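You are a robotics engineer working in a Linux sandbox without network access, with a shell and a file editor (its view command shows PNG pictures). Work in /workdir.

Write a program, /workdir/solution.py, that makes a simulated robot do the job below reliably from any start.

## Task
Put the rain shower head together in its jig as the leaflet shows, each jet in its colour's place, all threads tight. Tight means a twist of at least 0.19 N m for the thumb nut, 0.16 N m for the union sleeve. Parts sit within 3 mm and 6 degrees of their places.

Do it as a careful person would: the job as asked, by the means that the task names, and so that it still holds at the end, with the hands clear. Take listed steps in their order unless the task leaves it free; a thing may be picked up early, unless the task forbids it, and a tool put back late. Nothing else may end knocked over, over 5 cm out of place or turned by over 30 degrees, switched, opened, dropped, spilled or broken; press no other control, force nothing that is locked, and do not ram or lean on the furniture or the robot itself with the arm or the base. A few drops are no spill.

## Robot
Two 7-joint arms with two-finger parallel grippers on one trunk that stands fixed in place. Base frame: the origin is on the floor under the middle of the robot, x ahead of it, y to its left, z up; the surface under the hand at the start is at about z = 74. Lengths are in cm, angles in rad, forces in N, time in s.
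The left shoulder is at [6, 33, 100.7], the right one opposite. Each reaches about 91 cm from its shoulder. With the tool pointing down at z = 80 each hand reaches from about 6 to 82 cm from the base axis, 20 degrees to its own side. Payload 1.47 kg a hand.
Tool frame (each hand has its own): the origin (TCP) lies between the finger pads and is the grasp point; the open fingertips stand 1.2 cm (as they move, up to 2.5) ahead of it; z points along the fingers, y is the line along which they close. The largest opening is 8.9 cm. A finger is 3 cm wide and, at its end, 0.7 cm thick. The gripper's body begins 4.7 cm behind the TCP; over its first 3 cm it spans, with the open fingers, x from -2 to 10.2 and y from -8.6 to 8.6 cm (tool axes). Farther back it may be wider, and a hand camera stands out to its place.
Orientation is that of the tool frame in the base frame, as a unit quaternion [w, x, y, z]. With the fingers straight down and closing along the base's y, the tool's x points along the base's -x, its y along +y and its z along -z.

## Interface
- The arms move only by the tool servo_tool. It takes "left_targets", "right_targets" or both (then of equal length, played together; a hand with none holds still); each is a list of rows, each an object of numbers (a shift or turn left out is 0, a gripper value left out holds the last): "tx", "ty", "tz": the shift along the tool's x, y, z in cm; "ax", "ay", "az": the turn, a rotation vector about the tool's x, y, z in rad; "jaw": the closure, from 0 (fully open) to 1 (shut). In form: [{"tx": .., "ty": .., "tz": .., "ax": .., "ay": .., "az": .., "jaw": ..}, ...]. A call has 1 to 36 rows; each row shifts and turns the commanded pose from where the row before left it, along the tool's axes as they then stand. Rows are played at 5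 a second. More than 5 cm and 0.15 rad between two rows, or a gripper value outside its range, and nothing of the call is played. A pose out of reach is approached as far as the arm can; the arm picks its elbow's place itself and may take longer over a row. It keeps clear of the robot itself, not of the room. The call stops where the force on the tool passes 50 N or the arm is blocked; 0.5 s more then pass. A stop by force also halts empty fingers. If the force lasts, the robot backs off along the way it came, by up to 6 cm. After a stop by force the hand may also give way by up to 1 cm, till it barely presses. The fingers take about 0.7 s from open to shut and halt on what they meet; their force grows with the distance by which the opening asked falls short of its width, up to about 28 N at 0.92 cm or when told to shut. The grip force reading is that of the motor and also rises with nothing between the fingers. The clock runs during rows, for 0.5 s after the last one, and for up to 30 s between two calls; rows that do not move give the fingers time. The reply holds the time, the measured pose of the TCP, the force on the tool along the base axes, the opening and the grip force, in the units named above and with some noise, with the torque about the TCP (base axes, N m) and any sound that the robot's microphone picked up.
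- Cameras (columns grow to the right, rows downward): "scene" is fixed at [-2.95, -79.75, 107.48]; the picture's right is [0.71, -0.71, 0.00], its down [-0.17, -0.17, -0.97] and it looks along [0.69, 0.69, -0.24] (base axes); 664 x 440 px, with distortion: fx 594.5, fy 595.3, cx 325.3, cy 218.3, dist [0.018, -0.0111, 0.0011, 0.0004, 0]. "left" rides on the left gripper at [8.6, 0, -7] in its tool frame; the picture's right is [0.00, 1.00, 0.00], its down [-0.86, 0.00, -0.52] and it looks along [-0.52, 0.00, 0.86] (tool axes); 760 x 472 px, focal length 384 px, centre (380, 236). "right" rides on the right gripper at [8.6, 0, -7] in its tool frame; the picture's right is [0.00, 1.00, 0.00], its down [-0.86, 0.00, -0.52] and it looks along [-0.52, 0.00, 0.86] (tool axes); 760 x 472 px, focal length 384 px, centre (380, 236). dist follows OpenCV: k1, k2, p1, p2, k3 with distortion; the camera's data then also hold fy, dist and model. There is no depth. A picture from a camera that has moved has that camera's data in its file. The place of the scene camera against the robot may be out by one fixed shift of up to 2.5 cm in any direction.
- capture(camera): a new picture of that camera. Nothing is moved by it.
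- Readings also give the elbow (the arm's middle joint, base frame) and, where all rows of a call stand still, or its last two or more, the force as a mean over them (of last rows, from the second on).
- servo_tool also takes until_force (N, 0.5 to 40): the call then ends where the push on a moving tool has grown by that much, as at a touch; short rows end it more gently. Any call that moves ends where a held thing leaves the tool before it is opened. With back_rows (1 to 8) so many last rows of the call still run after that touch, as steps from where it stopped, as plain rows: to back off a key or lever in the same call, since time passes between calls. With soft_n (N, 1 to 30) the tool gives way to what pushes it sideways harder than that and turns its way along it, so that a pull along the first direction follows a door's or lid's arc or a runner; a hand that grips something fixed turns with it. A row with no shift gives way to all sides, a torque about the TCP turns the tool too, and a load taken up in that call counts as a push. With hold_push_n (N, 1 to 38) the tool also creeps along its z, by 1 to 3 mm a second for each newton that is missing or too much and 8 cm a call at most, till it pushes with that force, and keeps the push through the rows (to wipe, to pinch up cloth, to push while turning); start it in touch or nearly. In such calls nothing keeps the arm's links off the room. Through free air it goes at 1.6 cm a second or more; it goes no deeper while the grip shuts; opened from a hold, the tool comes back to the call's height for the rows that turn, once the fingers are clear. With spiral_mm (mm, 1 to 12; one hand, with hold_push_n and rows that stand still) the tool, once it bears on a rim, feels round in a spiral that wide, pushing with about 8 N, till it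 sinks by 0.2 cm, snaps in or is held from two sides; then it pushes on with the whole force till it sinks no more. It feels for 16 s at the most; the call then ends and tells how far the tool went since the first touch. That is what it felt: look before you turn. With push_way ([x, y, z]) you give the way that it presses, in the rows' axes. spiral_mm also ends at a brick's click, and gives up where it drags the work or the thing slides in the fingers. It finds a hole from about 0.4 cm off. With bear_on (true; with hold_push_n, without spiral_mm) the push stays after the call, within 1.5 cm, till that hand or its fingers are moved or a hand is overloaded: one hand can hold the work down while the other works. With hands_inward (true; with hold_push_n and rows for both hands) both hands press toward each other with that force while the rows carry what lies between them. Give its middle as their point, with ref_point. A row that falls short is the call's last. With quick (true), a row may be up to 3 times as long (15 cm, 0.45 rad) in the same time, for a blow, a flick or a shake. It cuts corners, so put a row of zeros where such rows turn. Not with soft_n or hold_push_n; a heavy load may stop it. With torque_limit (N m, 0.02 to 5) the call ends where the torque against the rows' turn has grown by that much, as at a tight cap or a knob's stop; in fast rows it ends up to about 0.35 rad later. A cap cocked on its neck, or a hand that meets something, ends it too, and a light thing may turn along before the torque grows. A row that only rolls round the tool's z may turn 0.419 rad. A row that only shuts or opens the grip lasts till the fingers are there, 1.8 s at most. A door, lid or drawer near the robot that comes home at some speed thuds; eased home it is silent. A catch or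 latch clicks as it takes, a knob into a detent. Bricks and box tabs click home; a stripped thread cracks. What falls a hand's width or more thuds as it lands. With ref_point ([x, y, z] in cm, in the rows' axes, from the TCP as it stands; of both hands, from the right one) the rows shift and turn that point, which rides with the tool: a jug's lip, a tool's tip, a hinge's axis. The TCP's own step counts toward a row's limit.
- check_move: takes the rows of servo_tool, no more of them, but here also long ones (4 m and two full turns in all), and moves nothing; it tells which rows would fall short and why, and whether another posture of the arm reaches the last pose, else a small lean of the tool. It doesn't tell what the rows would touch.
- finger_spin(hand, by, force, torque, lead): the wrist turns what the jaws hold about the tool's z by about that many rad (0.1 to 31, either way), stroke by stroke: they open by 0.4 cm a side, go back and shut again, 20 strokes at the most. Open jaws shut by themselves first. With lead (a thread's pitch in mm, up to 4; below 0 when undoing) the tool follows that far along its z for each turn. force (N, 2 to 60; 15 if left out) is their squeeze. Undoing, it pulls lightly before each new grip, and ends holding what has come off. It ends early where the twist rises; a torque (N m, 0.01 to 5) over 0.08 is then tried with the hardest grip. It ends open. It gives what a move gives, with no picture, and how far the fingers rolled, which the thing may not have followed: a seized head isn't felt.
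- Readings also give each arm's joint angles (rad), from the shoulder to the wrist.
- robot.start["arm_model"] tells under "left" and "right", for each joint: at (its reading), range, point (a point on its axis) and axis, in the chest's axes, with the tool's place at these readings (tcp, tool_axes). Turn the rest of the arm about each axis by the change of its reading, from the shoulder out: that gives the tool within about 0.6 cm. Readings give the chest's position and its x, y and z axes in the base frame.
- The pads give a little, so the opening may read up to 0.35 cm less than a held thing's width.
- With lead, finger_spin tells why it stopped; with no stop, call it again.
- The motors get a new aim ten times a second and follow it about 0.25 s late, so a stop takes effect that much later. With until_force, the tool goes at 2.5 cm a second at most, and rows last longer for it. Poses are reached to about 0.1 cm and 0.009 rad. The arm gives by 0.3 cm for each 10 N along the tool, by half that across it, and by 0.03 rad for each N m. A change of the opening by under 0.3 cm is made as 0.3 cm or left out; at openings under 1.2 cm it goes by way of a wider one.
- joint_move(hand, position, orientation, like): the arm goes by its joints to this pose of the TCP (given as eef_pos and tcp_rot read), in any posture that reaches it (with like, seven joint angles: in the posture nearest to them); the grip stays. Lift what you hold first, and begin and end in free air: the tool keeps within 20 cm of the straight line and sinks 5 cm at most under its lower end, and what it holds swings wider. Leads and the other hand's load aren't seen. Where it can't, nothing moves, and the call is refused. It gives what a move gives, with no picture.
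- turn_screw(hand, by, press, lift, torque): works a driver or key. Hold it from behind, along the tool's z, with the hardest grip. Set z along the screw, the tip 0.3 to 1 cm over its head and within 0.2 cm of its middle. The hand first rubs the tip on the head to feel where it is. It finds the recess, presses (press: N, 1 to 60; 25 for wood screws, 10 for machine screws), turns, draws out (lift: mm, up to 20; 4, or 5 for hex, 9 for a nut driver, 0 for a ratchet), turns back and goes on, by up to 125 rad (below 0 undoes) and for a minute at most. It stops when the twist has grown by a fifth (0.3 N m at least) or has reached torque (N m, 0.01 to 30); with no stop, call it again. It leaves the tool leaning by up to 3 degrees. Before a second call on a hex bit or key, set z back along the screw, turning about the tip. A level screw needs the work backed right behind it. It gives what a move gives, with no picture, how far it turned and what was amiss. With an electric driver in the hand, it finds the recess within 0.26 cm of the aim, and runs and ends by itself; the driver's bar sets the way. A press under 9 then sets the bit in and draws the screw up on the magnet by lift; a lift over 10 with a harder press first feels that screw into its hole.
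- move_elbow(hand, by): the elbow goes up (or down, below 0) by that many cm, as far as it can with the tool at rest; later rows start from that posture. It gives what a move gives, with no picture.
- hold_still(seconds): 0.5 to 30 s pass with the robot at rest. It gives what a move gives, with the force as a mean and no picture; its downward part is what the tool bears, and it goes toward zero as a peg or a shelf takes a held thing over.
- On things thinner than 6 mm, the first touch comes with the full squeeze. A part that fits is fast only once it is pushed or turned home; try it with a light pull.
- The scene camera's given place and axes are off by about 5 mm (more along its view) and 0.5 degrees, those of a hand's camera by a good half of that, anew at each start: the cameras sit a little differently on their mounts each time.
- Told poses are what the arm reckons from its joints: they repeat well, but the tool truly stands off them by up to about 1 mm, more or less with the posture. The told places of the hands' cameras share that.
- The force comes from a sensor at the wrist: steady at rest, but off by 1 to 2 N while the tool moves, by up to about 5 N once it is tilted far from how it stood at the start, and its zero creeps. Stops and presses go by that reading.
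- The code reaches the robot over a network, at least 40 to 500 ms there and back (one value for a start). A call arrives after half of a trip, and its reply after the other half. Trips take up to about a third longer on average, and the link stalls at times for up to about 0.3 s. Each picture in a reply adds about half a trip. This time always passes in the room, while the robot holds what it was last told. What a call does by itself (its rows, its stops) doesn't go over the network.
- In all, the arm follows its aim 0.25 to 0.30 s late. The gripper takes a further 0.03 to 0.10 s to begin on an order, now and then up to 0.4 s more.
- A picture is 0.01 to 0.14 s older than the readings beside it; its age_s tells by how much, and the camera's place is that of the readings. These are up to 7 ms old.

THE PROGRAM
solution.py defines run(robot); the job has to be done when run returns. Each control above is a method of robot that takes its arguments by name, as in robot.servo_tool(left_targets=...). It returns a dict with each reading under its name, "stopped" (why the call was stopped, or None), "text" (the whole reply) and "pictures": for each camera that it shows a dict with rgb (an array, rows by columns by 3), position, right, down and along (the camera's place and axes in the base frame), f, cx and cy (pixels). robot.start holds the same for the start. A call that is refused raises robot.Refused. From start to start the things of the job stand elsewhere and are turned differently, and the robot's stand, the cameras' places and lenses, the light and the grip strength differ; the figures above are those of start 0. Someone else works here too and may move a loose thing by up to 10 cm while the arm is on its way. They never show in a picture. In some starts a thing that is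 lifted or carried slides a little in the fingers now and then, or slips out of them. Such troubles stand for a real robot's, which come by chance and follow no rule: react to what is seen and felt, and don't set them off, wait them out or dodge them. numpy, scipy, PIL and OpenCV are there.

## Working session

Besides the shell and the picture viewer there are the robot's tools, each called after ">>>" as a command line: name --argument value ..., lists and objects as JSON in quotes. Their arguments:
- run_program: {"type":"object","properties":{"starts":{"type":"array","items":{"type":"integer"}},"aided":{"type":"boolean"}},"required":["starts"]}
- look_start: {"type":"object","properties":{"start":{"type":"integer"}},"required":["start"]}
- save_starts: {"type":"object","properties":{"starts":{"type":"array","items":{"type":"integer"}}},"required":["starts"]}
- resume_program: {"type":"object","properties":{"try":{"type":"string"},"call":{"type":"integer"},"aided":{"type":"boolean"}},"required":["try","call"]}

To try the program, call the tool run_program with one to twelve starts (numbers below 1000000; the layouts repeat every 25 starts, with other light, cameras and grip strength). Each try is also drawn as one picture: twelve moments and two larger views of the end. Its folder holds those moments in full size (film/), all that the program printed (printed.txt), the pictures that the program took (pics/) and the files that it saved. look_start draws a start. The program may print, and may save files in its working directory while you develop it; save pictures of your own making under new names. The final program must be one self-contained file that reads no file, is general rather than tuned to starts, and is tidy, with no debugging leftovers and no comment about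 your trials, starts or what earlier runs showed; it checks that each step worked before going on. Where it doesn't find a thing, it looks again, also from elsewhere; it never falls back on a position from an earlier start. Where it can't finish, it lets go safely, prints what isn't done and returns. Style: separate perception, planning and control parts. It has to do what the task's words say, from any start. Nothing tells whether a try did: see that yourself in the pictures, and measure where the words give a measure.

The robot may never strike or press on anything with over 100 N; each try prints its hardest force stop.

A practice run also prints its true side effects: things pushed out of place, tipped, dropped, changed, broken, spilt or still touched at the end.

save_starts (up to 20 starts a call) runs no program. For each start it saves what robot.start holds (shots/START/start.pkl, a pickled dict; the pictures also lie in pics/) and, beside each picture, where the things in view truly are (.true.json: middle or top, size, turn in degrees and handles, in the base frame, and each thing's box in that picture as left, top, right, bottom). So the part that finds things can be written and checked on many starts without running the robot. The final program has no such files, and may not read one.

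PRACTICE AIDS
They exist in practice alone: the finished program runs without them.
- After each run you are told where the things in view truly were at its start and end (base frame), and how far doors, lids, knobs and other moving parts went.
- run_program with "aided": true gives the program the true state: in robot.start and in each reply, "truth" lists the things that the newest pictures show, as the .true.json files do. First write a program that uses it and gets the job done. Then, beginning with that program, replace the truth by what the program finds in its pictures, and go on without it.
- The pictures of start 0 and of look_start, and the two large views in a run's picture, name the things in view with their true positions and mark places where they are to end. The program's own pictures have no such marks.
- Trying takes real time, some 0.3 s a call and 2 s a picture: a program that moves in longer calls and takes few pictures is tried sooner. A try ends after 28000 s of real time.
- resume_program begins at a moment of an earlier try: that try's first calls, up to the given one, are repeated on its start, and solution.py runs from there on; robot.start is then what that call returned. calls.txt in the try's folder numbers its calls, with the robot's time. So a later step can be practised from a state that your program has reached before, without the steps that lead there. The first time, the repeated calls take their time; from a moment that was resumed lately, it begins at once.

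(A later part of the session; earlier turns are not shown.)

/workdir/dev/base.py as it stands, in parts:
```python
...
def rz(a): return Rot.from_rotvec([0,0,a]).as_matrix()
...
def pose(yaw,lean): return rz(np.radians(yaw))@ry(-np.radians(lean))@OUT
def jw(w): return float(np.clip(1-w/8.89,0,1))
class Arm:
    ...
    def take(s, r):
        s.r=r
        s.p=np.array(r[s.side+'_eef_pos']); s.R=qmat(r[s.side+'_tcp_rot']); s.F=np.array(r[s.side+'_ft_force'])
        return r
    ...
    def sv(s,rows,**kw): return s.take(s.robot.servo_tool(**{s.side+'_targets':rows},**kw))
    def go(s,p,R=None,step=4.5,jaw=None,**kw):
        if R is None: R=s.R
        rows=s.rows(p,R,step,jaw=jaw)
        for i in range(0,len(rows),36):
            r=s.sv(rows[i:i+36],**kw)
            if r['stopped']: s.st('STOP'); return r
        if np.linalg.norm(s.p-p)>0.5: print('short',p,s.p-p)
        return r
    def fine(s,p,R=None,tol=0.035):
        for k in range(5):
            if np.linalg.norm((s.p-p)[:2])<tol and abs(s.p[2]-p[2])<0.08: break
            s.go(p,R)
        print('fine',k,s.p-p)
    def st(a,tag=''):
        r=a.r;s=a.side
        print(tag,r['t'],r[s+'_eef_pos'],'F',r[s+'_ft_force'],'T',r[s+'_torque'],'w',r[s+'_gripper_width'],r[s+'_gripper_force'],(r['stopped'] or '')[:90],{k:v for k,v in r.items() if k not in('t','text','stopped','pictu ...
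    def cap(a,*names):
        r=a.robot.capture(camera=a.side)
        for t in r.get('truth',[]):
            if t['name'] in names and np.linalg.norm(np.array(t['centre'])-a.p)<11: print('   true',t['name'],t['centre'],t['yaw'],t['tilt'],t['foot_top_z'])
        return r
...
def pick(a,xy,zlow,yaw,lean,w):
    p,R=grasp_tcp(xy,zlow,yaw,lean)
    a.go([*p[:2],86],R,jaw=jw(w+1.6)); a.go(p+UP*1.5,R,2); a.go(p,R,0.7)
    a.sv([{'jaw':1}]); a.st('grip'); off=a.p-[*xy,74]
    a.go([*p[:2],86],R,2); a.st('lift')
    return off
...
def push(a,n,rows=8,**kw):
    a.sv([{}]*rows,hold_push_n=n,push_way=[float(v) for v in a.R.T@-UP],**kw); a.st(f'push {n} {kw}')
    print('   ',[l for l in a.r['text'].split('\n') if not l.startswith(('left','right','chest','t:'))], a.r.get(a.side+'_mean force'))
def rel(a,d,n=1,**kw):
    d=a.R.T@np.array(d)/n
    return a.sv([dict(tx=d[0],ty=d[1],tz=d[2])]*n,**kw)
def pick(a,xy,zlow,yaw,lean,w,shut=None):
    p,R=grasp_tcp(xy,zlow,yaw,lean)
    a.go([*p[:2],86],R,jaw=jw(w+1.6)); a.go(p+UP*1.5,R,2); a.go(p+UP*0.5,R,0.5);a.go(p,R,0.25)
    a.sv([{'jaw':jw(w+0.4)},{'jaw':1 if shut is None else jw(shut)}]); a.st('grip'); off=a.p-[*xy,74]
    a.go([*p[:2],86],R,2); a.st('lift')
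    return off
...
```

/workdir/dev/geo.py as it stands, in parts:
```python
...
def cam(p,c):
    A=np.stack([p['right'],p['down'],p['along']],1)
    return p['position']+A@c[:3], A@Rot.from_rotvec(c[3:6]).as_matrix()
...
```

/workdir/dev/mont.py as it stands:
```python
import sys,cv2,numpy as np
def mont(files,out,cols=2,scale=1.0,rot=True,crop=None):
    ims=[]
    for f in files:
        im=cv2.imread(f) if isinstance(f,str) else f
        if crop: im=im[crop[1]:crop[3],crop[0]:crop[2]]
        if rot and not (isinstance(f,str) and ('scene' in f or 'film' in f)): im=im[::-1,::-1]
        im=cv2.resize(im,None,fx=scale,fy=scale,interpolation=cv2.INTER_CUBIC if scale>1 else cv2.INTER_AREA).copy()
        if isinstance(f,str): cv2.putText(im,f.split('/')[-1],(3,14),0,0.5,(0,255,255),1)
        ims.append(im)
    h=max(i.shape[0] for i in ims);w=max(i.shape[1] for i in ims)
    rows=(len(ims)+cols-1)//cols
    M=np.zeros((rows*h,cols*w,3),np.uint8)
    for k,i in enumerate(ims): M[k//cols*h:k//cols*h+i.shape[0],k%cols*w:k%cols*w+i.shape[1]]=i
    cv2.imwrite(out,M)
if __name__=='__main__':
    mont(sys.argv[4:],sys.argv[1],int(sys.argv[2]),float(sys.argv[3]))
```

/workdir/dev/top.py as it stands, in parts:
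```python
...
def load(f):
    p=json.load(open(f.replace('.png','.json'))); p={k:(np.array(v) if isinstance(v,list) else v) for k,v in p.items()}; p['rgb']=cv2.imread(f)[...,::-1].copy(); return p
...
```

```bash
cd /workdir; D=$(ls -d runs/* | tail -1); echo $D; cut -c1-230 $D/log.txt | tr -d ','; tail -1 $D/calls.txt
```

```text
runs/011_start0
grip 0.35
[ 66.63 -10.11  78.4 ] F [-0.3 0.19 -0.26] T [0.01 -0.05 0.0] 0.44 4.2
[ 66.64 -10.15  78.79] F [-0.37 0.36 -0.63] T [-0.07 -0.04 0.0] 0.44 3.3
[ 66.61 -10.12  79.18] F [-0.17 0.36 -0.92] T [-0.02 0.0 0.0] 0.47 4.6
   true mist jet [66.6 -7.1 75.5] 55.0 0 [74.4 76.5]
   true seal frame [66.7 -2.9 76.2] -90.0 3 [75.0 77.4]
[ 66.61 -10.51  79.23] F [0.13 1.2 -0.95] T [-0.01 -0.02 0.02] 0.47 4.5
[ 66.64 -10.61  79.22] F [0.68 2.69 -1.21] T [-0.01 -0.04 0.02] 0.47 4.2
   true mist jet [66.6 -7.2 75.5] 55.0 0 [74.4 76.5]
   true seal frame [66.7 -3.4 76.2] -90.0 3 [75.0 77.4]
[ 66.63 -10.2   79.22] F [-0.25 0.2 -0.56] T [-0.02 -0.07 0.02] 0.47 4.5
   true mist jet [66.6 -7.2 75.5] 55.0 0 [74.4 76.5]
   true seal frame [66.7 -3.0 75.8] -90.0 0 [75.0 76.6]
grip 0.25
[ 66.68 -10.15  78.4 ] F [-0.07 0.43 -0.26] T [0.01 -0.03 0.04] 0.44 9.7
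[ 66.66 -10.1   78.79] F [0.03 0.65 -1.06] T [-0.03 -0.03 0.01] 0.44 9.5
[ 66.67 -10.13  79.19] F [-0.39 1.09 -1.07] T [-0.01 -0.03 0.11] 0.44 9.4
   true mist jet [66.6 -7.2 75.5] 55.0 0 [74.4 76.5]
   true seal frame [66.8 -2.9 76.2] -91.0 3 [75.0 77.4]
[ 66.65 -10.52  79.21] F [-0.06 1.84 -1.23] T [-0.08 -0.03 0.06] 0.47 9.2
[ 66.64 -10.64  79.23] F [0.49 3.04 -1.17] T [-0.02 -0.02 0.07] 0.47 9.9
   true mist jet [66.6 -7.2 75.5] 55.0 0 [74.4 76.5]
   true seal frame [66.7 -3.4 76.3] -90.0 3 [75.1 77.4]
[ 66.68 -10.17  79.21] F [-0.39 0.67 -0.93] T [-0.05 -0.02 0.08] 0.44 9.9
   true mist jet [66.6 -7.2 75.5] 55.0 0 [74.4 76.5]
   true seal frame [66.6 -3.0 75.8] -90.0 0 [75.0 76.6]
grip 0.1
[ 66.67 -10.04  78.36] F [0.19 1.62 -0.39] T [-0.01 0.01 -0.07] 0.44 26.3
[ 66.65 -10.05  78.75] F [1.55 3.39 -1.4] T [-0.05 -0.13 -0.09] 0.44 25.9
[ 66.64 -10.02  79.15] F [1.28 4.4 -1.68] T [0.01 -0.01 -0.03] 0.44 26.4
   true mist jet [66.6 -7.3 75.5] 55.0 0 [74.4 76.5]
   true seal frame [66.6 -2.8 76.5] -90.0 1 [75.5 77.4]
[ 66.64 -10.44  79.18] F [-0.81 2.84 -1.1] T [0.0 -0.05 -0.04] 0.44 25.7
[ 66.68 -10.68  79.19] F [-0.85 2.55 -1.18] T [-0.03 -0.02 -0.05] 0.44 25.8
   true mist jet [66.6 -7.3 75.5] 55.0 0 [74.4 76.5]
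   true seal frame [66.6 -3.4 76.5] -90.0 1 [75.6 77.4]
[ 66.62 -10.02  79.18] F [-0.88 3.21 -1.2] T [-0.05 -0.06 -0.04] 0.44 25.8
   true mist jet [66.7 -7.3 75.5] 55.0 0 [74.4 76.5]
   true seal frame [66.7 -3.1 75.8] -90.0 0 [75.0 76.6]
grip 0
[ 66.67 -10.03  78.47] F [0.24 1.9 -0.35] T [0.0 0.02 0.08] 0.44 26.0
[ 66.69 -10.17  78.81] F [0.27 3.65 -1.24] T [-0.13 -0.03 0.03] 0.44 26.1
[ 66.68 -10.04  79.24] F [0.16 3.31 -1.33] T [-0.11 -0.06 0.04] 0.44 25.9
   true mist jet [66.6 -7.3 75.5] 55.0 0 [74.4 76.5]
   true seal frame [66.7 -2.8 76.5] -90.0 1 [75.6 77.4]
[ 66.67 -10.42  79.2 ] F [-0.2 3.1 -1.04] T [-0.04 -0.01 0.09] 0.44 25.8
[ 66.65 -10.7   79.25] F [0.11 3.13 -1.13] T [0.0 -0.04 0.11] 0.44 25.8
   true mist jet [66.6 -7.3 75.5] 55.0 0 [74.4 76.5]
   true seal frame [66.7 -3.5 76.5] -90.0 1 [75.6 77.4]
[ 66.68 -10.02  79.27] F [0.28 2.96 -0.81] T [-0.02 -0.01 0.1] 0.44 25.8
   true mist jet [66.6 -7.4 75.5] 55.0 0 [74.4 76.5]
   true seal frame [66.7 -3.0 75.8] -90.0 0 [75.0 76.6]
198 290.3 s capture
```

```bash
cd /workdir; cat >> dev/base.py <<'EOF'
import sys
def txt(a): print('   ',[l[:200] for l in a.r['text'].split('\n') if not l.startswith(('left','right','chest','t:'))])
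def spin(a,**kw):
    a.take(a.robot.finger_spin(hand=a.side,**kw)); print('spin',kw,a.r['t'],a.p,a.F,a.r[a.side+'_gripper_width'],a.r[a.side+'_joint angles'][6]); txt(a)
EOF
cat dev/base.py > solution.py; cat >> solution.py <<'EOF'
def run(robot):
    sys.stdout=open('log.txt','w',buffering=1)
    L,R=Arm(robot,'left'),Arm(robot,'right'); a=R
    a.go([60,-15,90],pose(0,10));a.go([48,-35,92],pose(0,10))
    a=L; J=np.array([66.6,-3.17,74.94])
    off=pick(a,[69.7,21.25],75.6,-24,10,2.6); Q=pose(-27,10)
    p=J+[0.1,-0.05,0.44]+rz(np.radians(-3))@off
    a.go(p+UP*7,Q,2); a.go(p+UP*3.5,Q,2); a.go(p+UP*2.2,Q,1); a.fine(p+UP*1.9,Q); print(p)
    a.go(p-UP*0.5,Q,0.1,until_force=5); a.cap('back cover'); push(a,6); a.cap('back cover')
    a.sv([{'jaw':jw(4)}]); a.go(p+UP*8,Q); a.cap('back cover')
    a.go([48,35,92],pose(0,10))
    a=R
    print('NUT')
    off=pick(a,[48.45,-30.9],74.4,20,0,2.5); Q=pose(20,0)
    p=np.array([*(J[:2]+[-6.3,-6.3]),78])+off
    a.go(p+UP*6,Q); a.cap(); a.go(p+UP*1.0,Q,2); a.fine(p+UP*0.4,Q); print(p)
    a.go(p-UP*1.3,Q,0.1,until_force=3); push(a,5); a.cap('thumb nut')
    for k in range(7):
        spin(a,by=6.28,lead=1.5,torque=0.25); a.cap('thumb nut')
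        if 'twist' in a.r['text'] or a.r['stopped']: break
    a.go(a.p+UP*5); a.cap('thumb nut','back cover')
    print('NUT2')
    off=pick(a,[45.25,-36.3],74.3,60,30,2.5); Q=pose(60,30)
    c=np.array([*(J[:2]+[6.3,-6.3]),78]);p=c+off
    a.go(p+UP*6,Q); a.cap(); a.go(p+UP*1.0,Q,2); a.fine(p+UP*0.4,Q); print(p)
    a.go(p-UP*1.3,Q,0.1,until_force=3); push(a,4); a.cap('thumb nut')
    for k in range(5):
        w=a.R.T@(-UP*0.14); ref=[float(v) for v in a.R.T@(c-a.p)]
        a.sv([dict(ax=w[0],ay=w[1],az=w[2])]*13,ref_point=ref,torque_limit=0.25); a.st('turn'); a.cap('thumb nut')
        a.sv([{'jaw':jw(3.4)}]+[dict(ax=-w[0],ay=-w[1],az=-w[2])]*13+[{},{'jaw':1}],ref_point=ref); a.st('back')
EOF
```

```text
(no output)
```

>>> resume_program --try "011_start0" --call 198 --aided true

```text
start 0: the program ran to its end; ended at 433 s after 73 calls; force stops 0; side effects: rh nut0 is still touched; picture: runs/012_start0/film.png
truly, at the start (base frame, cm): rain jet middle [47.2, 32.6, 75.0], turned -116.0 degrees; mist jet middle [47.0, 2.6, 75.0], turned 56.0 degrees; rain jet middle [52.9, -0.2, 75.0], turned -140.0 degrees; mist jet middle [52.8, 6.8, 75.0], turned 92.0 degrees; massage jet middle [46.2, 20.0, 75.0], turned 33.0 degrees; mist jet middle [52.0, 18.3, 75.0], turned -176.0 degrees; rain jet middle [56.9, 29.4, 75.0], turned -160.0 degrees; mist jet middle [60.8, 42.0, 75.0], turned -113.0 degrees; rain jet middle [53.3, 23.7, 75.0], turned 150.0 degrees; seal frame middle [67.2, -24.9, 74.8], turned -94.0 degrees; back cover middle [69.6, 21.3, 75.9], turned 93.0 degrees; flow limiter middle [49.1, -43.5, 74.8], turned -130.0 degrees; ball joint middle [79.3, -22.9, 76.3], turned -105.0 degrees; inlet filter middle [57.2,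 -54.3, 75.0], turned -144.0 degrees; thumb nut middle [45.3, -36.3, 74.8], turned -9.0 degrees; thumb nut middle [48.5, -30.9, 74.8], turned -112.0 degrees
truly, at the end (base frame, cm): rain jet middle [47.2, 32.6, 75.0], turned -116.0 degrees; mist jet middle [52.8, 6.8, 75.0], turned 92.0 degrees; massage jet middle [46.2, 20.0, 75.0], turned 33.0 degrees; mist jet middle [52.0, 18.3, 75.0], turned -176.0 degrees; rain jet middle [56.9, 29.4, 75.0], turned -160.0 degrees; mist jet middle [60.8, 42.0, 75.0], turned -113.0 degrees; rain jet middle [53.3, 23.7, 75.0], turned 150.0 degrees; seal frame middle [66.6, -3.1, 75.8], turned -90.0 degrees; back cover middle [66.6, -3.2, 77.5], turned 90.0 degrees; flow limiter middle [49.1, -43.5, 74.8], turned -130.0 degrees; ball joint middle [79.3, -22.9, 76.3], turned -105.0 degrees; inlet filter middle [57.2, -54.3, 75.0], turned -144.0 degrees; thumb nut middle [73.0, -9.4, 78.1], turned -112.0 degrees; thumb nut middle [46.1, -17.7, 74.8], turned -103.0 degrees; thumb nut middle [52.2, -12.0, 74.8], turned -75.0 degrees; thumb nut middle [68.3, -36.8, 74.8], turned -128.0 degrees
```

```bash
cd /workdir; D=$(ls -d runs/* | tail -1); echo $D; cut -c1-330 $D/log.txt | tr -d ','; tail -1 $D/calls.txt;  python3 dev/mont.py pics/a.png 4 0.55 $(ls $D/pics/*_left.png | tail -n 1) $(ls $D/pics/*.png | tail -n 8 | head -3)
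```

```text
runs/012_start0
grip 304.1 [69.6 21.26 78.37] F [-0.7 0.2 0.1] T [0.08 -0.04 0.09] w 2.68 27.9  
lift 305.8 [69.6 21.3 85.97] F [0.4 0.0 -3.0] T [0.01 0.07 -0.01] w 2.68 28.0  
fine 4 [-0.    0.08 -0.02]
[66.6  -3.2  79.75]
STOP 322.4 [66.57 -3.12 79.93] F [0.0 0.2 -1.2] T [-0.05 0.02 0.0] w 2.68 28.2 stopped in row 21 (left hand): the force on the tool changed by as much as was asked; the  
   true back cover [66.6 -3.1 77.5] 90.0 0 [75.5 79.4]
push 6 {} 325.4 [66.6 -3.15 79.93] F [-2.5 1.5 3.3] T [0.05 0.09 0.01] w 2.68 27.5  
    [] [-2.52 1.62 2.79]
   true back cover [66.6 -3.1 77.5] 90.0 0 [75.5 79.4]
   true back cover [66.6 -3.1 77.5] 90.0 0 [75.5 79.4]
NUT
grip 340.2 [48.53 -30.84 76.85] F [-0.1 0.6 -0.2] T [-0.07 -0.03 0.01] w 2.47 28.0  
lift 342.0 [48.41 -30.99 86.07] F [0.5 0.7 -0.1] T [-0.08 0.09 0.01] w 2.08 1.8  {'heard': 'thud'}
STOP 342.9 [48.7 -30.36 86.01] F [-0.3 1.0 -0.3] T [-0.13 -0.04 0.01] w 0.0 22.5 stopped in row 1 (right hand): the held thing left the tool; the commanded pose is now the 
fine 1 [-0.01  0.03 -0.01]
[60.38 -9.41 80.85]
STOP 351.1 [60.36 -9.42 80.33] F [-0.4 0.6 0.4] T [-0.07 -0.04 0.01] w 0.0 22.7 stopped in row 11 (right hand): the force on the tool changed by as much as was asked; the 
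push 5 {} 353.6 [60.41 -9.4 80.32] F [-2.2 -0.2 5.1] T [-0.09 0.0 0.0] w 0.0 21.9  
    [] [-1.98 -0.18 4.62]
spin {'by': 6.28 'lead': 1.5 'torque': 0.25} 356.5 [60.27 -9.42 80.33] [-0.3  0.5  0.3] 0.0 -0.073
    ['fingers rolled: 0.0' 'strokes: 0' 'stopped: the jaws are shut and hold nothing']
NUT2
grip 367.0 [44.99 -36.68 77.26] F [0.0 0.5 0.3] T [-0.08 -0.04 0.0] w 2.31 28.1  
lift 368.8 [45.0 -36.75 85.99] F [-0.2 0.7 -0.8] T [-0.05 -0.05 -0.01] w 2.31 27.3  
fine 4 [-0.03  0.07 -0.05]
[72.64 -9.85 81.26]
STOP 382.1 [72.75 -9.82 80.76] F [2.9 2.6 -1.1] T [-0.08 -0.13 -0.03] w 2.31 27.8 stopped in row 11 (right hand): the force on the tool changed by as much as was asked; the 
push 4 {} 384.6 [72.75 -9.83 80.75] F [1.5 1.3 3.9] T [-0.06 0.02 -0.01] w 2.31 27.7  
    [] [1.4 1.37 3.54]
   true thumb nut [73.0 -9.4 78.2] -8.0 0 [77.5 79.0]
turn 388.6 [72.6 -9.06 80.7] F [4.6 3.2 2.2] T [-0.08 -0.08 0.07] w 2.31 27.9  
   true thumb nut [73.0 -9.4 78.2] -111.0 0 [77.5 79.0]
back 394.3 [72.63 -9.94 80.51] F [0.9 -0.2 1.8] T [-0.1 -0.05 -0.02] w 2.47 27.7  
turn 397.7 [72.52 -8.94 80.47] F [4.1 1.8 0.2] T [0.01 -0.15 0.09] w 2.31 28.1  
   true thumb nut [73.0 -9.4 78.2] 159.0 0 [77.4 78.9]
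back 403.8 [72.64 -9.95 80.43] F [1.8 -0.5 0.3] T [-0.11 -0.07 -0.03] w 2.47 27.9  
turn 407.3 [72.53 -8.96 80.41] F [3.5 1.0 0.2] T [0.0 -0.06 0.09] w 2.31 28.3  
   true thumb nut [73.0 -9.4 78.2] 68.0 0 [77.4 78.9]
back 413.0 [72.66 -9.95 80.49] F [0.9 0.7 0.2] T [-0.08 -0.1 -0.01] w 2.47 27.5  
turn 416.5 [72.48 -8.92 80.42] F [3.3 2.2 0.3] T [0.0 -0.05 0.08] w 2.31 28.1  
   true thumb nut [73.0 -9.4 78.1] -21.0 0 [77.4 78.9]
back 422.9 [72.63 -9.96 80.49] F [1.2 0.0 0.4] T [-0.1 -0.06 -0.03] w 2.44 27.7  
turn 426.3 [72.52 -8.93 80.49] F [3.3 1.7 0.2] T [-0.07 -0.07 0.12] w 2.31 28.3  
   true thumb nut [73.0 -9.4 78.1] -112.0 0 [77.4 78.9]
back 432.4 [72.68 -9.91 80.45] F [1.1 -0.2 0.8] T [-0.07 -0.08 -0.02] w 2.47 27.9  
271 432.4 s servo_tool
```

View /workdir/pics/a.png

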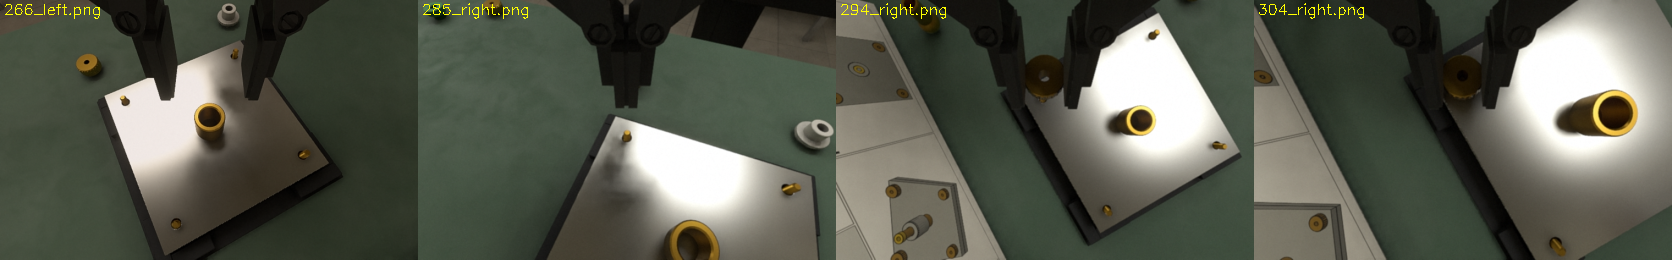

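```bash
cd /workdir; python3 - <<'EOF'
import sys; sys.path.insert(0,'dev')
from geo import *
cr=np.load('dev/cal0_r.npy')[6:]
A_=[];b=[]
for f,(u,v) in (('016',((1262-912)/1.2,57/1.2)),('018',(457/1.2,(729-566)/1.2)),('011',((1736-912)/1.2,(740-566)/1.2))):
    p=load(f'runs/003_start0/pics/{f}_right.png');o,A=cam(p,cr);d=A@[(760-u-380)/p['f'],(472-v-236)/p['f'],1];d/=np.linalg.norm(d);M=np.eye(3)-np.outer(d,d);A_.append(M);b.append(M@o)
x=np.linalg.lstsq(np.vstack(A_),np.hstack(b),rcond=None)[0];print(x)
p=load('runs/003_start0/pics/018_right.png');o,A=cam(p,cr);z=(x-o)@A[:,2];print('dia',74/1.2*z/383.7,37/1.2*z/383.7)
EOF
cat dev/base.py > solution.py; cat >> solution.py <<'EOF'
def tr(a,*names):
    print('   ',[(t['name'],t['centre'],t['yaw'],t['tilt'],t['foot_top_z']) for t in a.r.get('truth',[]) if t['name'] in names and np.linalg.norm(np.array(t['centre'])-a.p)<9])
def run(robot):
    sys.stdout=open('log.txt','w',buffering=1)
    L,R=Arm(robot,'left'),Arm(robot,'right'); a=R
    J=np.array([66.6,-3.17,74.94]);c=np.array([*(J[:2]+[6.3,-6.3]),78])
    for k in range(40):
        w=a.R.T@(-UP*0.14); ref=[float(v) for v in a.R.T@(c-a.p)]
        a.sv([dict(ax=w[0],ay=w[1],az=w[2])]*13+[{'jaw':jw(3.4)}]+[dict(ax=-w[0],ay=-w[1],az=-w[2])]*13+[{'jaw':1}],ref_point=ref,torque_limit=0.17)
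        if k%4==0 or a.r['stopped']: a.st(f'turn{k}'); tr(a,'thumb nut')
        if a.r['stopped']: break
    for k in range(6):
        w=a.R.T@(-UP*0.05); ref=[float(v) for v in a.R.T@(c-a.p)]
        a.sv([dict(ax=w[0],ay=w[1],az=w[2])]*2,ref_point=ref); print(a.r['right_torque'],a.F,a.r.get('heard'),end=''); tr(a,'thumb nut')
    a.sv([{'jaw':jw(3.4)}]); a.go(a.p+UP*5)
    print('NUT')
    off=pick(a,[52.15,-12.0],74.4,20,0,2.5); Q=pose(20,0)
    p=np.array([*(J[:2]+[-6.3,-6.3]),78])+off
    a.go(p+UP*6,Q); a.cap(); a.go(p+UP*1.0,Q,2); a.fine(p+UP*0.4,Q); print(p)
    a.go(p-UP*1.3,Q,0.1,until_force=3); push(a,5); a.cap('thumb nut')
    for k in range(4):
        spin(a,by=20,lead=1.0,torque=0.25); tr(a,'thumb nut')
        if 'stopped' in a.r['text']: break
    a.go(a.p+UP*5)
    for name,xy,zl,yaw,lean,w,zb,hov in (('flow limiter',[49.05,-43.5],74.8,20,0,2.5,78.7,0.9),('ball joint',[79.25,-22.85],77.2,15,20,1.46,79.8,0.9),('union sleeve',[85.3,-35.4],75.5,10,30,3.4,78.5,6.3),('inlet filter',[57.15,-54.3],75.1,20,0,1.9,83.5,1.3)):
        print(name)
        a.go([*a.p[:2],90])
        off=pick(a,xy,zl,yaw,lean,w); Q=pose(yaw,lean); p=np.array([*J[:2],zb])+off
        a.go([*a.p[:2],92],Q);a.go([*p[:2],92],Q); a.go(p+UP*(hov+0.4),Q,2); a.fine(p+UP*hov,Q); print(p); a.cap(name,'back cover')
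        a.go(p-UP*1,Q,0.22,until_force=3); tr(a,name); push(a,4); tr(a,name); push(a,16,soft_n=3); a.cap(name)
        if name=='union sleeve':
            push(a,4)
            for k in range(40):
                c=np.array([*J[:2],80])
                if k==0: w_=a.R.T@(UP*0.14); a.sv([{'jaw':jw(4.4)}]+[dict(ax=w_[0],ay=w_[1],az=w_[2])]*9+[{'jaw':1}],ref_point=[float(v) for v in a.R.T@(c-a.p)])
                w_=a.R.T@(-UP*0.14); ref=[float(v) for v in a.R.T@(c-a.p)]
                a.sv([dict(ax=w_[0],ay=w_[1],az=w_[2])]*13+[{'jaw':jw(4.4)}]+[dict(ax=-w_[0],ay=-w_[1],az=-w_[2])]*13+[{'jaw':1}],ref_point=ref,torque_limit=0.17)
                if k%4==0 or a.r['stopped']: a.st(f'turn{k}'); tr(a,name)
                if a.r['stopped']: break
            for k in range(6):
                w_=a.R.T@(-UP*0.05); ref=[float(v) for v in a.R.T@(c-a.p)]
                a.sv([dict(ax=w_[0],ay=w_[1],az=w_[2])]*2,ref_point=ref); print(a.r['right_torque'],a.F,a.r.get('heard'),end=''); tr(a,name)
        else:
            rel(a,UP*1.1,4); 
            for k in range(2): rel(a,UP*0.3); print('pull',a.p,a.F,end=''); tr(a,name)
            push(a,3,12)
        a.sv([{'jaw':jw(w+1)}]); a.go(a.p+UP*4,Q,1); a.cap(name)
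    a.go([52,-10,92],pose(-90,0)); a.go([58,-16,84],pose(-120,-25),jaw=0); a.cap()
EOF
```

```text
[ 85.252 -33.841  77.529]
dia 3.5020125427862485 1.7510062713931243
```

```bash
cd /workdir; sed -i 's/\[85.3,-35.4\],75.5,10,30,3.4/[85.25,-33.84],75.5,20,30,3.5/' solution.py
```

```text
(no output)
```

>>> resume_program --try "012_start0" --call 271 --aided true

```text
start 0: the program ran to its end; ended at 1456 s after 218 calls; force stops 1, the hardest at 52 N; side effects: none; picture: runs/013_start0/film.png
truly, at the start (base frame, cm): rain jet middle [47.2, 32.6, 75.0], turned -116.0 degrees; mist jet middle [47.0, 2.6, 75.0], turned 56.0 degrees; rain jet middle [52.9, -0.2, 75.0], turned -140.0 degrees; mist jet middle [52.8, 6.8, 75.0], turned 92.0 degrees; massage jet middle [46.2, 20.0, 75.0], turned 33.0 degrees; mist jet middle [52.0, 18.3, 75.0], turned -176.0 degrees; rain jet middle [56.9, 29.4, 75.0], turned -160.0 degrees; mist jet middle [60.8, 42.0, 75.0], turned -113.0 degrees; rain jet middle [53.3, 23.7, 75.0], turned 150.0 degrees; seal frame middle [67.2, -24.9, 74.8], turned -94.0 degrees; back cover middle [69.6, 21.3, 75.9], turned 93.0 degrees; flow limiter middle [49.1, -43.5, 74.8], turned -130.0 degrees; ball joint middle [79.3, -22.9, 76.3], turned -105.0 degrees; inlet filter middle [57.2, -54.3, 75.0], turned -144.0 degrees; thumb nut middle [45.3, -36.3, 74.8], turned -9.0 degrees; thumb nut middle [48.5, -30.9, 74.8], turned -112.0 degrees
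truly, at the end (base frame, cm): rain jet middle [47.2, 32.6, 75.0], turned -116.0 degrees; mist jet middle [66.7, -7.4, 75.5], turned 56.0 degrees; rain jet middle [70.8, -7.3, 75.5], turned -116.0 degrees; mist jet middle [52.8, 6.8, 75.0], turned 92.0 degrees; massage jet middle [46.2, 20.0, 75.0], turned 33.0 degrees; mist jet middle [52.0, 18.3, 75.0], turned -176.0 degrees; rain jet middle [56.9, 29.4, 75.0], turned -160.0 degrees; mist jet middle [60.8, 42.0, 75.0], turned -113.0 degrees; rain jet middle [53.3, 23.7, 75.0], turned 150.0 degrees; seal frame middle [66.8, -3.0, 75.8], turned -90.0 degrees; back cover middle [69.7, 21.3, 75.9], turned 93.0 degrees; ball joint middle [66.5, -2.6, 77.8], turned 119.0 degrees; inlet filter middle [62.7, 2.0, 75.4], turned -40.0 degrees; thumb nut middle [45.3, -36.3, 74.8], turned -9.0 degrees; thumb nut middle [67.2, 3.1, 76.2], turned -180.0 degrees; thumb nut middle [60.4, -9.4, 77.6], turned -81.0 degrees
```

```bash
cd /workdir; D=$(ls -d runs/* | tail -1); echo $D; cut -c1-300 $D/log.txt | tr -d ',' | grep -v '^    \[\] ' | sed 's/the force on the tool changed.*//' | grep -v ^lift; tail -1 $D/calls.txt;  python3 dev/mont.py pics/a.png 3 0.7 $(ls $D/pics/*.png | tail -n 13 | sed -n '3p;4p;6p;7p;10p;13p')
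```

```text
runs/013_start0
turn0 463.9 [75.33 -2.56 77.97] F [3.1 1.5 1.1] T [-0.07 -0.06 0.03] w 0.0 21.6  {'stops so far': '1 the hardest at 52 N'}
    []
turn4 496.3 [75.34 -2.58 77.97] F [2.7 0.8 0.8] T [-0.1 -0.06 0.05] w 0.0 22.9  {'stops so far': '1 the hardest at 52 N'}
    []
turn8 528.0 [75.34 -2.61 77.97] F [2.9 1.3 0.9] T [-0.09 -0.04 0.03] w 0.0 22.4  {'stops so far': '1 the hardest at 52 N'}
    []
turn12 559.3 [75.35 -2.68 77.95] F [2.6 0.4 1.5] T [-0.09 -0.05 0.03] w 0.0 22.8  {'stops so far': '1 the hardest at 52 N'}
    []
turn16 591.0 [75.33 -2.63 77.89] F [2.9 0.8 0.0] T [-0.05 -0.04 0.02] w 0.0 22.2  {'stops so far': '1 the hardest at 52 N'}
    []
turn20 623.0 [75.33 -2.62 77.94] F [2.5 0.4 1.5] T [-0.03 -0.04 0.03] w 0.0 22.5  {'stops so far': '1 the hardest at 52 N'}
    []
turn24 654.1 [75.34 -2.62 77.86] F [2.5 0.1 0.4] T [0.0 -0.06 0.03] w 0.0 23.0  {'stops so far': '1 the hardest at 52 N'}
    []
turn28 684.4 [75.32 -2.6 77.94] F [2.6 0.1 0.2] T [-0.01 -0.08 0.02] w 0.0 22.6  {'stops so far': '1 the hardest at 52 N'}
    []
turn32 714.4 [75.35 -2.65 78.1] F [0.8 -0.1 3.1] T [0.02 0.02 0.06] w 0.0 22.2  {'stops so far': '1 the hardest at 52 N'}
    []
turn36 744.9 [75.32 -2.62 77.83] F [3.0 1.2 -0.6] T [0.0 -0.09 0.03] w 0.0 20.8  {'stops so far': '1 the hardest at 52 N'}
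    []
[-0.03 0.05 0.07] [0.4 0.4 0.1] None    []
[0.01 0.01 0.05] [0.  0.1 0. ] None    []
[-0.05 0.02 0.04] [0.3 0.4 0.3] None    []
[-0.03 -0.04 0.01] [-0.3  0.4 -0.1] None    []
[-0.02 -0.02 0.03] [-0.1  0.3  0. ] None    []
[0.0 -0.03 0.0] [-0.3  0.1  0. ] None    []
NUT
grip 787.4 [52.14 -12.03 76.94] F [-0.2 -0.1 -0.2] T [0.02 -0.01 0.02] w 2.47 28.0  {'stops so far': '1 the hardest at 52 N'}
fine 3 [ 0.03 -0.    0.07]
[60.29 -9.5  80.94]
STOP 799.3 [60.3 -9.41 80.43] F [-0.5 0.0 0.2] T [0.04 -0.05 0.04] w 2.31 27.7 stopped in row 12 (right hand): 
push 5 {} 801.8 [60.29 -9.41 80.43] F [-0.9 0.0 4.5] T [0.03 0.02 0.05] w 2.31 27.8  {'stops so far': '1 the hardest at 52 N'}
    ['stops so far: 1 the hardest at 52 N'] [-0.66 0.11 3.92]
spin {'by': 20 'lead': 1.0 'torque': 0.25} 864.2 [60.4  -9.39 80.16] [-0.4  0.2 -0.2] 3.51 3.005
    ['stops so far: 1 the hardest at 52 N' 'fingers rolled: 18.85' 'strokes: 7']
    []
spin {'by': 20 'lead': 1.0 'torque': 0.25} 940.9 [60.37 -9.5  79.98] [-0.5  0.  -0.2] 3.56 2.096
    ['stops so far: 1 the hardest at 52 N' 'fingers rolled: 18.221' 'strokes: 8' 'stopped: the twist at the wrist rose to the torque asked for']
    []
flow limiter
grip 954.0 [49.07 -43.52 77.3] F [-0.5 0.0 -0.2] T [0.03 -0.06 0.03] w 2.47 28.2  {'stops so far': '1 the hardest at 52 N'}
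fine 4 [-0.05  0.02  0.07]
[66.62 -3.19 82.  ]
   true flow limiter [66.5 -3.1 80.5] -130.0 1 [79.7 81.3]
    [('flow limiter' [66.6 -3.2 78.6] -130.0 0 [77.7 79.4])]
push 4 {} 973.1 [66.64 -3.22 79.3] F [-0.8 0.1 -0.1] T [0.0 -0.1 0.03] w 2.47 28.0  {'stops so far': '1 the hardest at 52 N'}
    ['stops so far: 1 the hardest at 52 N'] [-0.62 0.05 -0.24]
    [('flow limiter' [66.6 -3.2 76.8] -130.0 0 [76.0 77.6])]
push 16 {'soft_n': 3} 975.5 [66.65 -3.14 77.63] F [-2.2 -0.6 13.8] T [0.01 -0.07 0.03] w 2.47 27.8  {'stops so far': '1 the hardest at 52 N'}
    ['stops so far: 1 the hardest at 52 N'] [-3.24 -1.13 8.51]
   true flow limiter [66.6 -3.2 75.2] -130.0 0 [74.4 76.0]
pull [66.39 -3.28 77.71] [ 0.7  1.6 -0.9]    [('flow limiter' [66.3 -3.3 75.3] -130.0 0 [74.5 76.1])]
pull [66.4  -3.32 78.13] [-0.5  0.1 -0.2]    [('flow limiter' [66.4 -3.3 75.7] -130.0 0 [74.9 76.5])]
push 3 {} 983.2 [66.41 -3.29 77.61] F [-2.3 -0.5 3.1] T [-0.04 -0.04 0.03] w 2.47 27.9  {'stops so far': '1 the hardest at 52 N'}
    ['stops so far: 1 the hardest at 52 N'] [-1.9 -0.39 2.32]
   true flow limiter [66.4 -3.3 75.2] -130.0 0 [74.4 76.0]
ball joint
grip 997.5 [79.1 -22.87 80.05] F [-0.9 0.0 -0.2] T [0.0 -0.12 0.05] w 1.56 28.2  {'stops so far': '1 the hardest at 52 N'}
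fine 4 [0.02 0.06 0.04]
[66.45 -3.19 85.85]
   true ball joint [66.6 -3.1 83.1] -105.0 1 [80.7 85.5]
    [('ball joint' [66.7 -3.2 81.1] -105.0 1 [78.8 83.5])]
push 4 {} 1015.3 [66.48 -3.28 83.03] F [-1.0 0.1 -0.7] T [-0.01 -0.13 0.03] w 1.56 27.7  {'stops so far': '1 the hardest at 52 N'}
    ['stops so far: 1 the hardest at 52 N'] [-0.89 -0.03 -0.7]
    [('ball joint' [66.7 -3.2 79.3] -105.0 1 [77.0 81.7])]
push 16 {'soft_n': 3} 1017.8 [66.88 -3.05 81.67] F [-0.9 -0.4 12.9] T [-0.06 -0.2 0.03] w 1.56 27.0  {'stops so far': '1 the hardest at 52 N'}
    ['stops so far: 1 the hardest at 52 N'] [-0.88 -0.33 8.09]
   true ball joint [66.8 -3.1 77.9] -104.0 6 [75.4 80.3]
pull [66.47 -3.27 81.68] [-1.   0.  -0.7]    [('ball joint' [66.5 -3.3 78.3] -103.0 7 [75.8 80.8])]
pull [66.47 -3.3  81.96] [-1.   0.  -0.7]    [('ball joint' [66.5 -3.3 78.6] -103.0 7 [76.1 81.1])]
push 3 {} 1025.5 [66.6 -3.22 81.28] F [-0.7 -0.2 2.9] T [0.0 -0.19 0.02] w 1.56 27.9  {'stops so far': '1 the hardest at 52 N'}
    ['stops so far: 1 the hardest at 52 N'] [-0.83 -0.14 1.41]
   true ball joint [66.3 -3.3 77.8] -103.0 0 [75.5 80.2]
union sleeve
grip 1039.7 [84.83 -33.97 78.46] F [-1.3 0.0 -0.1] T [0.0 -0.18 0.02] w 3.35 27.9  {'stops so far': '1 the hardest at 52 N'}
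fine 2 [ 0.03 -0.01  0.01]
[66.18 -3.3  82.96]
    []
push 4 {} 1061.1 [66.14 -3.25 80.01] F [-1.4 0.0 -1.0] T [0.01 -0.21 0.02] w 3.35 27.9  {'stops so far': '1 the hardest at 52 N'}
    ['stops so far: 1 the hardest at 52 N'] [-1.29 0.11 -0.62]
    []
push 16 {'soft_n': 3} 1063.6 [66.38 -3.14 79.41] F [-4.1 -1.2 14.8] T [-0.11 -0.14 0.0] w 3.35 28.2  {'stops so far': '1 the hardest at 52 N'}
    ['stops so far: 1 the hardest at 52 N'] [-4.02 -1.03 10.74]
push 4 {} 1066.7 [66.28 -3.21 79.41] F [0.0 0.6 4.0] T [0.03 -0.33 0.01] w 3.35 28.0  {'stops so far': '1 the hardest at 52 N'}
    ['stops so far: 1 the hardest at 52 N'] [-0.33 0.61 5.63]
turn0 1079.3 [66.33 -3.65 79.04] F [-1.0 0.3 2.0] T [0.02 -0.08 0.02] w 3.48 27.8  {'stops so far': '1 the hardest at 52 N'}
    []
turn4 1112.0 [66.33 -3.64 78.88] F [0.7 -1.1 -0.3] T [-0.06 -0.18 -0.03] w 3.48 28.0  {'stops so far': '1 the hardest at 52 N'}
    []
turn8 1144.7 [66.37 -3.64 78.97] F [-0.1 0.6 0.6] T [-0.05 -0.14 0.0] w 3.41 28.1  {'stops so far': '1 the hardest at 52 N'}
    []
turn12 1176.4 [66.35 -3.64 78.93] F [0.2 0.1 0.4] T [-0.03 -0.13 -0.01] w 3.41 27.6  {'stops so far': '1 the hardest at 52 N'}
    []
turn16 1208.4 [66.38 -3.63 78.95] F [1.0 0.0 2.3] T [-0.12 -0.08 0.0] w 3.35 28.3  {'stops so far': '1 the hardest at 52 N'}
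    []
turn20 1240.7 [66.35 -3.64 79.02] F [-1.2 1.0 2.3] T [-0.08 -0.08 0.03] w 3.43 27.8  {'stops so far': '1 the hardest at 52 N'}
    []
turn24 1273.8 [66.28 -3.64 78.88] F [-0.7 1.0 -0.4] T [-0.08 -0.09 0.02] w 3.48 27.9  {'stops so far': '1 the hardest at 52 N'}
    []
turn28 1305.2 [66.35 -3.67 78.97] F [0.5 0.7 1.0] T [-0.05 -0.12 0.0] w 3.41 28.4  {'stops so far': '1 the hardest at 52 N'}
    []
turn32 1334.9 [66.32 -3.67 79.02] F [-0.1 1.5 2.1] T [-0.02 -0.14 -0.01] w 3.43 27.8  {'stops so far': '1 the hardest at 52 N'}
    []
turn36 1367.5 [66.3 -3.63 78.9] F [0.1 0.8 0.1] T [-0.1 -0.09 0.02] w 3.35 28.1  {'stops so far': '1 the hardest at 52 N'}
    []
[-0.05 -0.07 0.01] [ 0.   1.  -0.1] None    []
[-0.04 -0.1 0.0] [-0.7  1.2  0.2] None    []
[-0.1 -0.14 -0.04] [-0.6  0.5  1.1] None    []
[-0.08 -0.13 -0.02] [-0.7  1.2  0.4] None    []
[-0.07 -0.13 -0.04] [-0.8  0.8 -0.3] None    []
[-0.14 -0.12 -0.04] [-0.8  1.1  0. ] None    []
inlet filter
grip 1413.9 [57.21 -54.23 77.64] F [-0.8 0.8 -0.1] T [-0.13 -0.11 0.03] w 1.77 27.8  {'stops so far': '1 the hardest at 52 N'}
fine 4 [-0.03  0.05 -0.03]
[66.66 -3.1  87.14]
   true inlet filter [66.6 -3.1 85.8] -140.0 0 [84.8 86.8]
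    [('inlet filter' [66.7 -3.1 83.5] -140.0 1 [82.5 84.5])]
push 4 {} 1435.7 [66.74 -3.15 84.48] F [-0.7 0.7 -0.4] T [-0.08 -0.09 0.04] w 1.77 28.0  {'stops so far': '1 the hardest at 52 N'}
    ['stops so far: 1 the hardest at 52 N'] [-0.6 0.87 -0.48]
    [('inlet filter' [66.7 -3.2 82.1] -138.0 0 [81.1 83.1])]
push 16 {'soft_n': 3} 1438.2 [67.03 -3.12 83.49] F [-1.4 -0.8 15.2] T [-0.17 -0.07 0.03] w 1.77 27.6  {'stops so far': '1 the hardest at 52 N'}
    ['stops so far: 1 the hardest at 52 N'] [-1.33 -0.38 10.21]
   true inlet filter [67.0 -3.1 81.2] -138.0 3 [80.1 82.2]
pull [66.64 -3.18 83.55] [-0.5  0.7  0.7]    [('inlet filter' [66.6 -3.2 81.2] -138.0 4 [80.1 82.3])]
pull [66.68 -3.11 83.85] [-1.   0.9 -0.7]    [('inlet filter' [66.7 -3.1 81.5] -138.0 4 [80.4 82.6])]
push 3 {} 1445.8 [66.78 -3.11 83.52] F [-0.8 0.5 3.8] T [-0.14 -0.12 0.04] w 1.77 27.8  {'stops so far': '1 the hardest at 52 N'}
    ['stops so far: 1 the hardest at 52 N'] [-0.66 0.82 2.34]
489 1455.8 s capture
```

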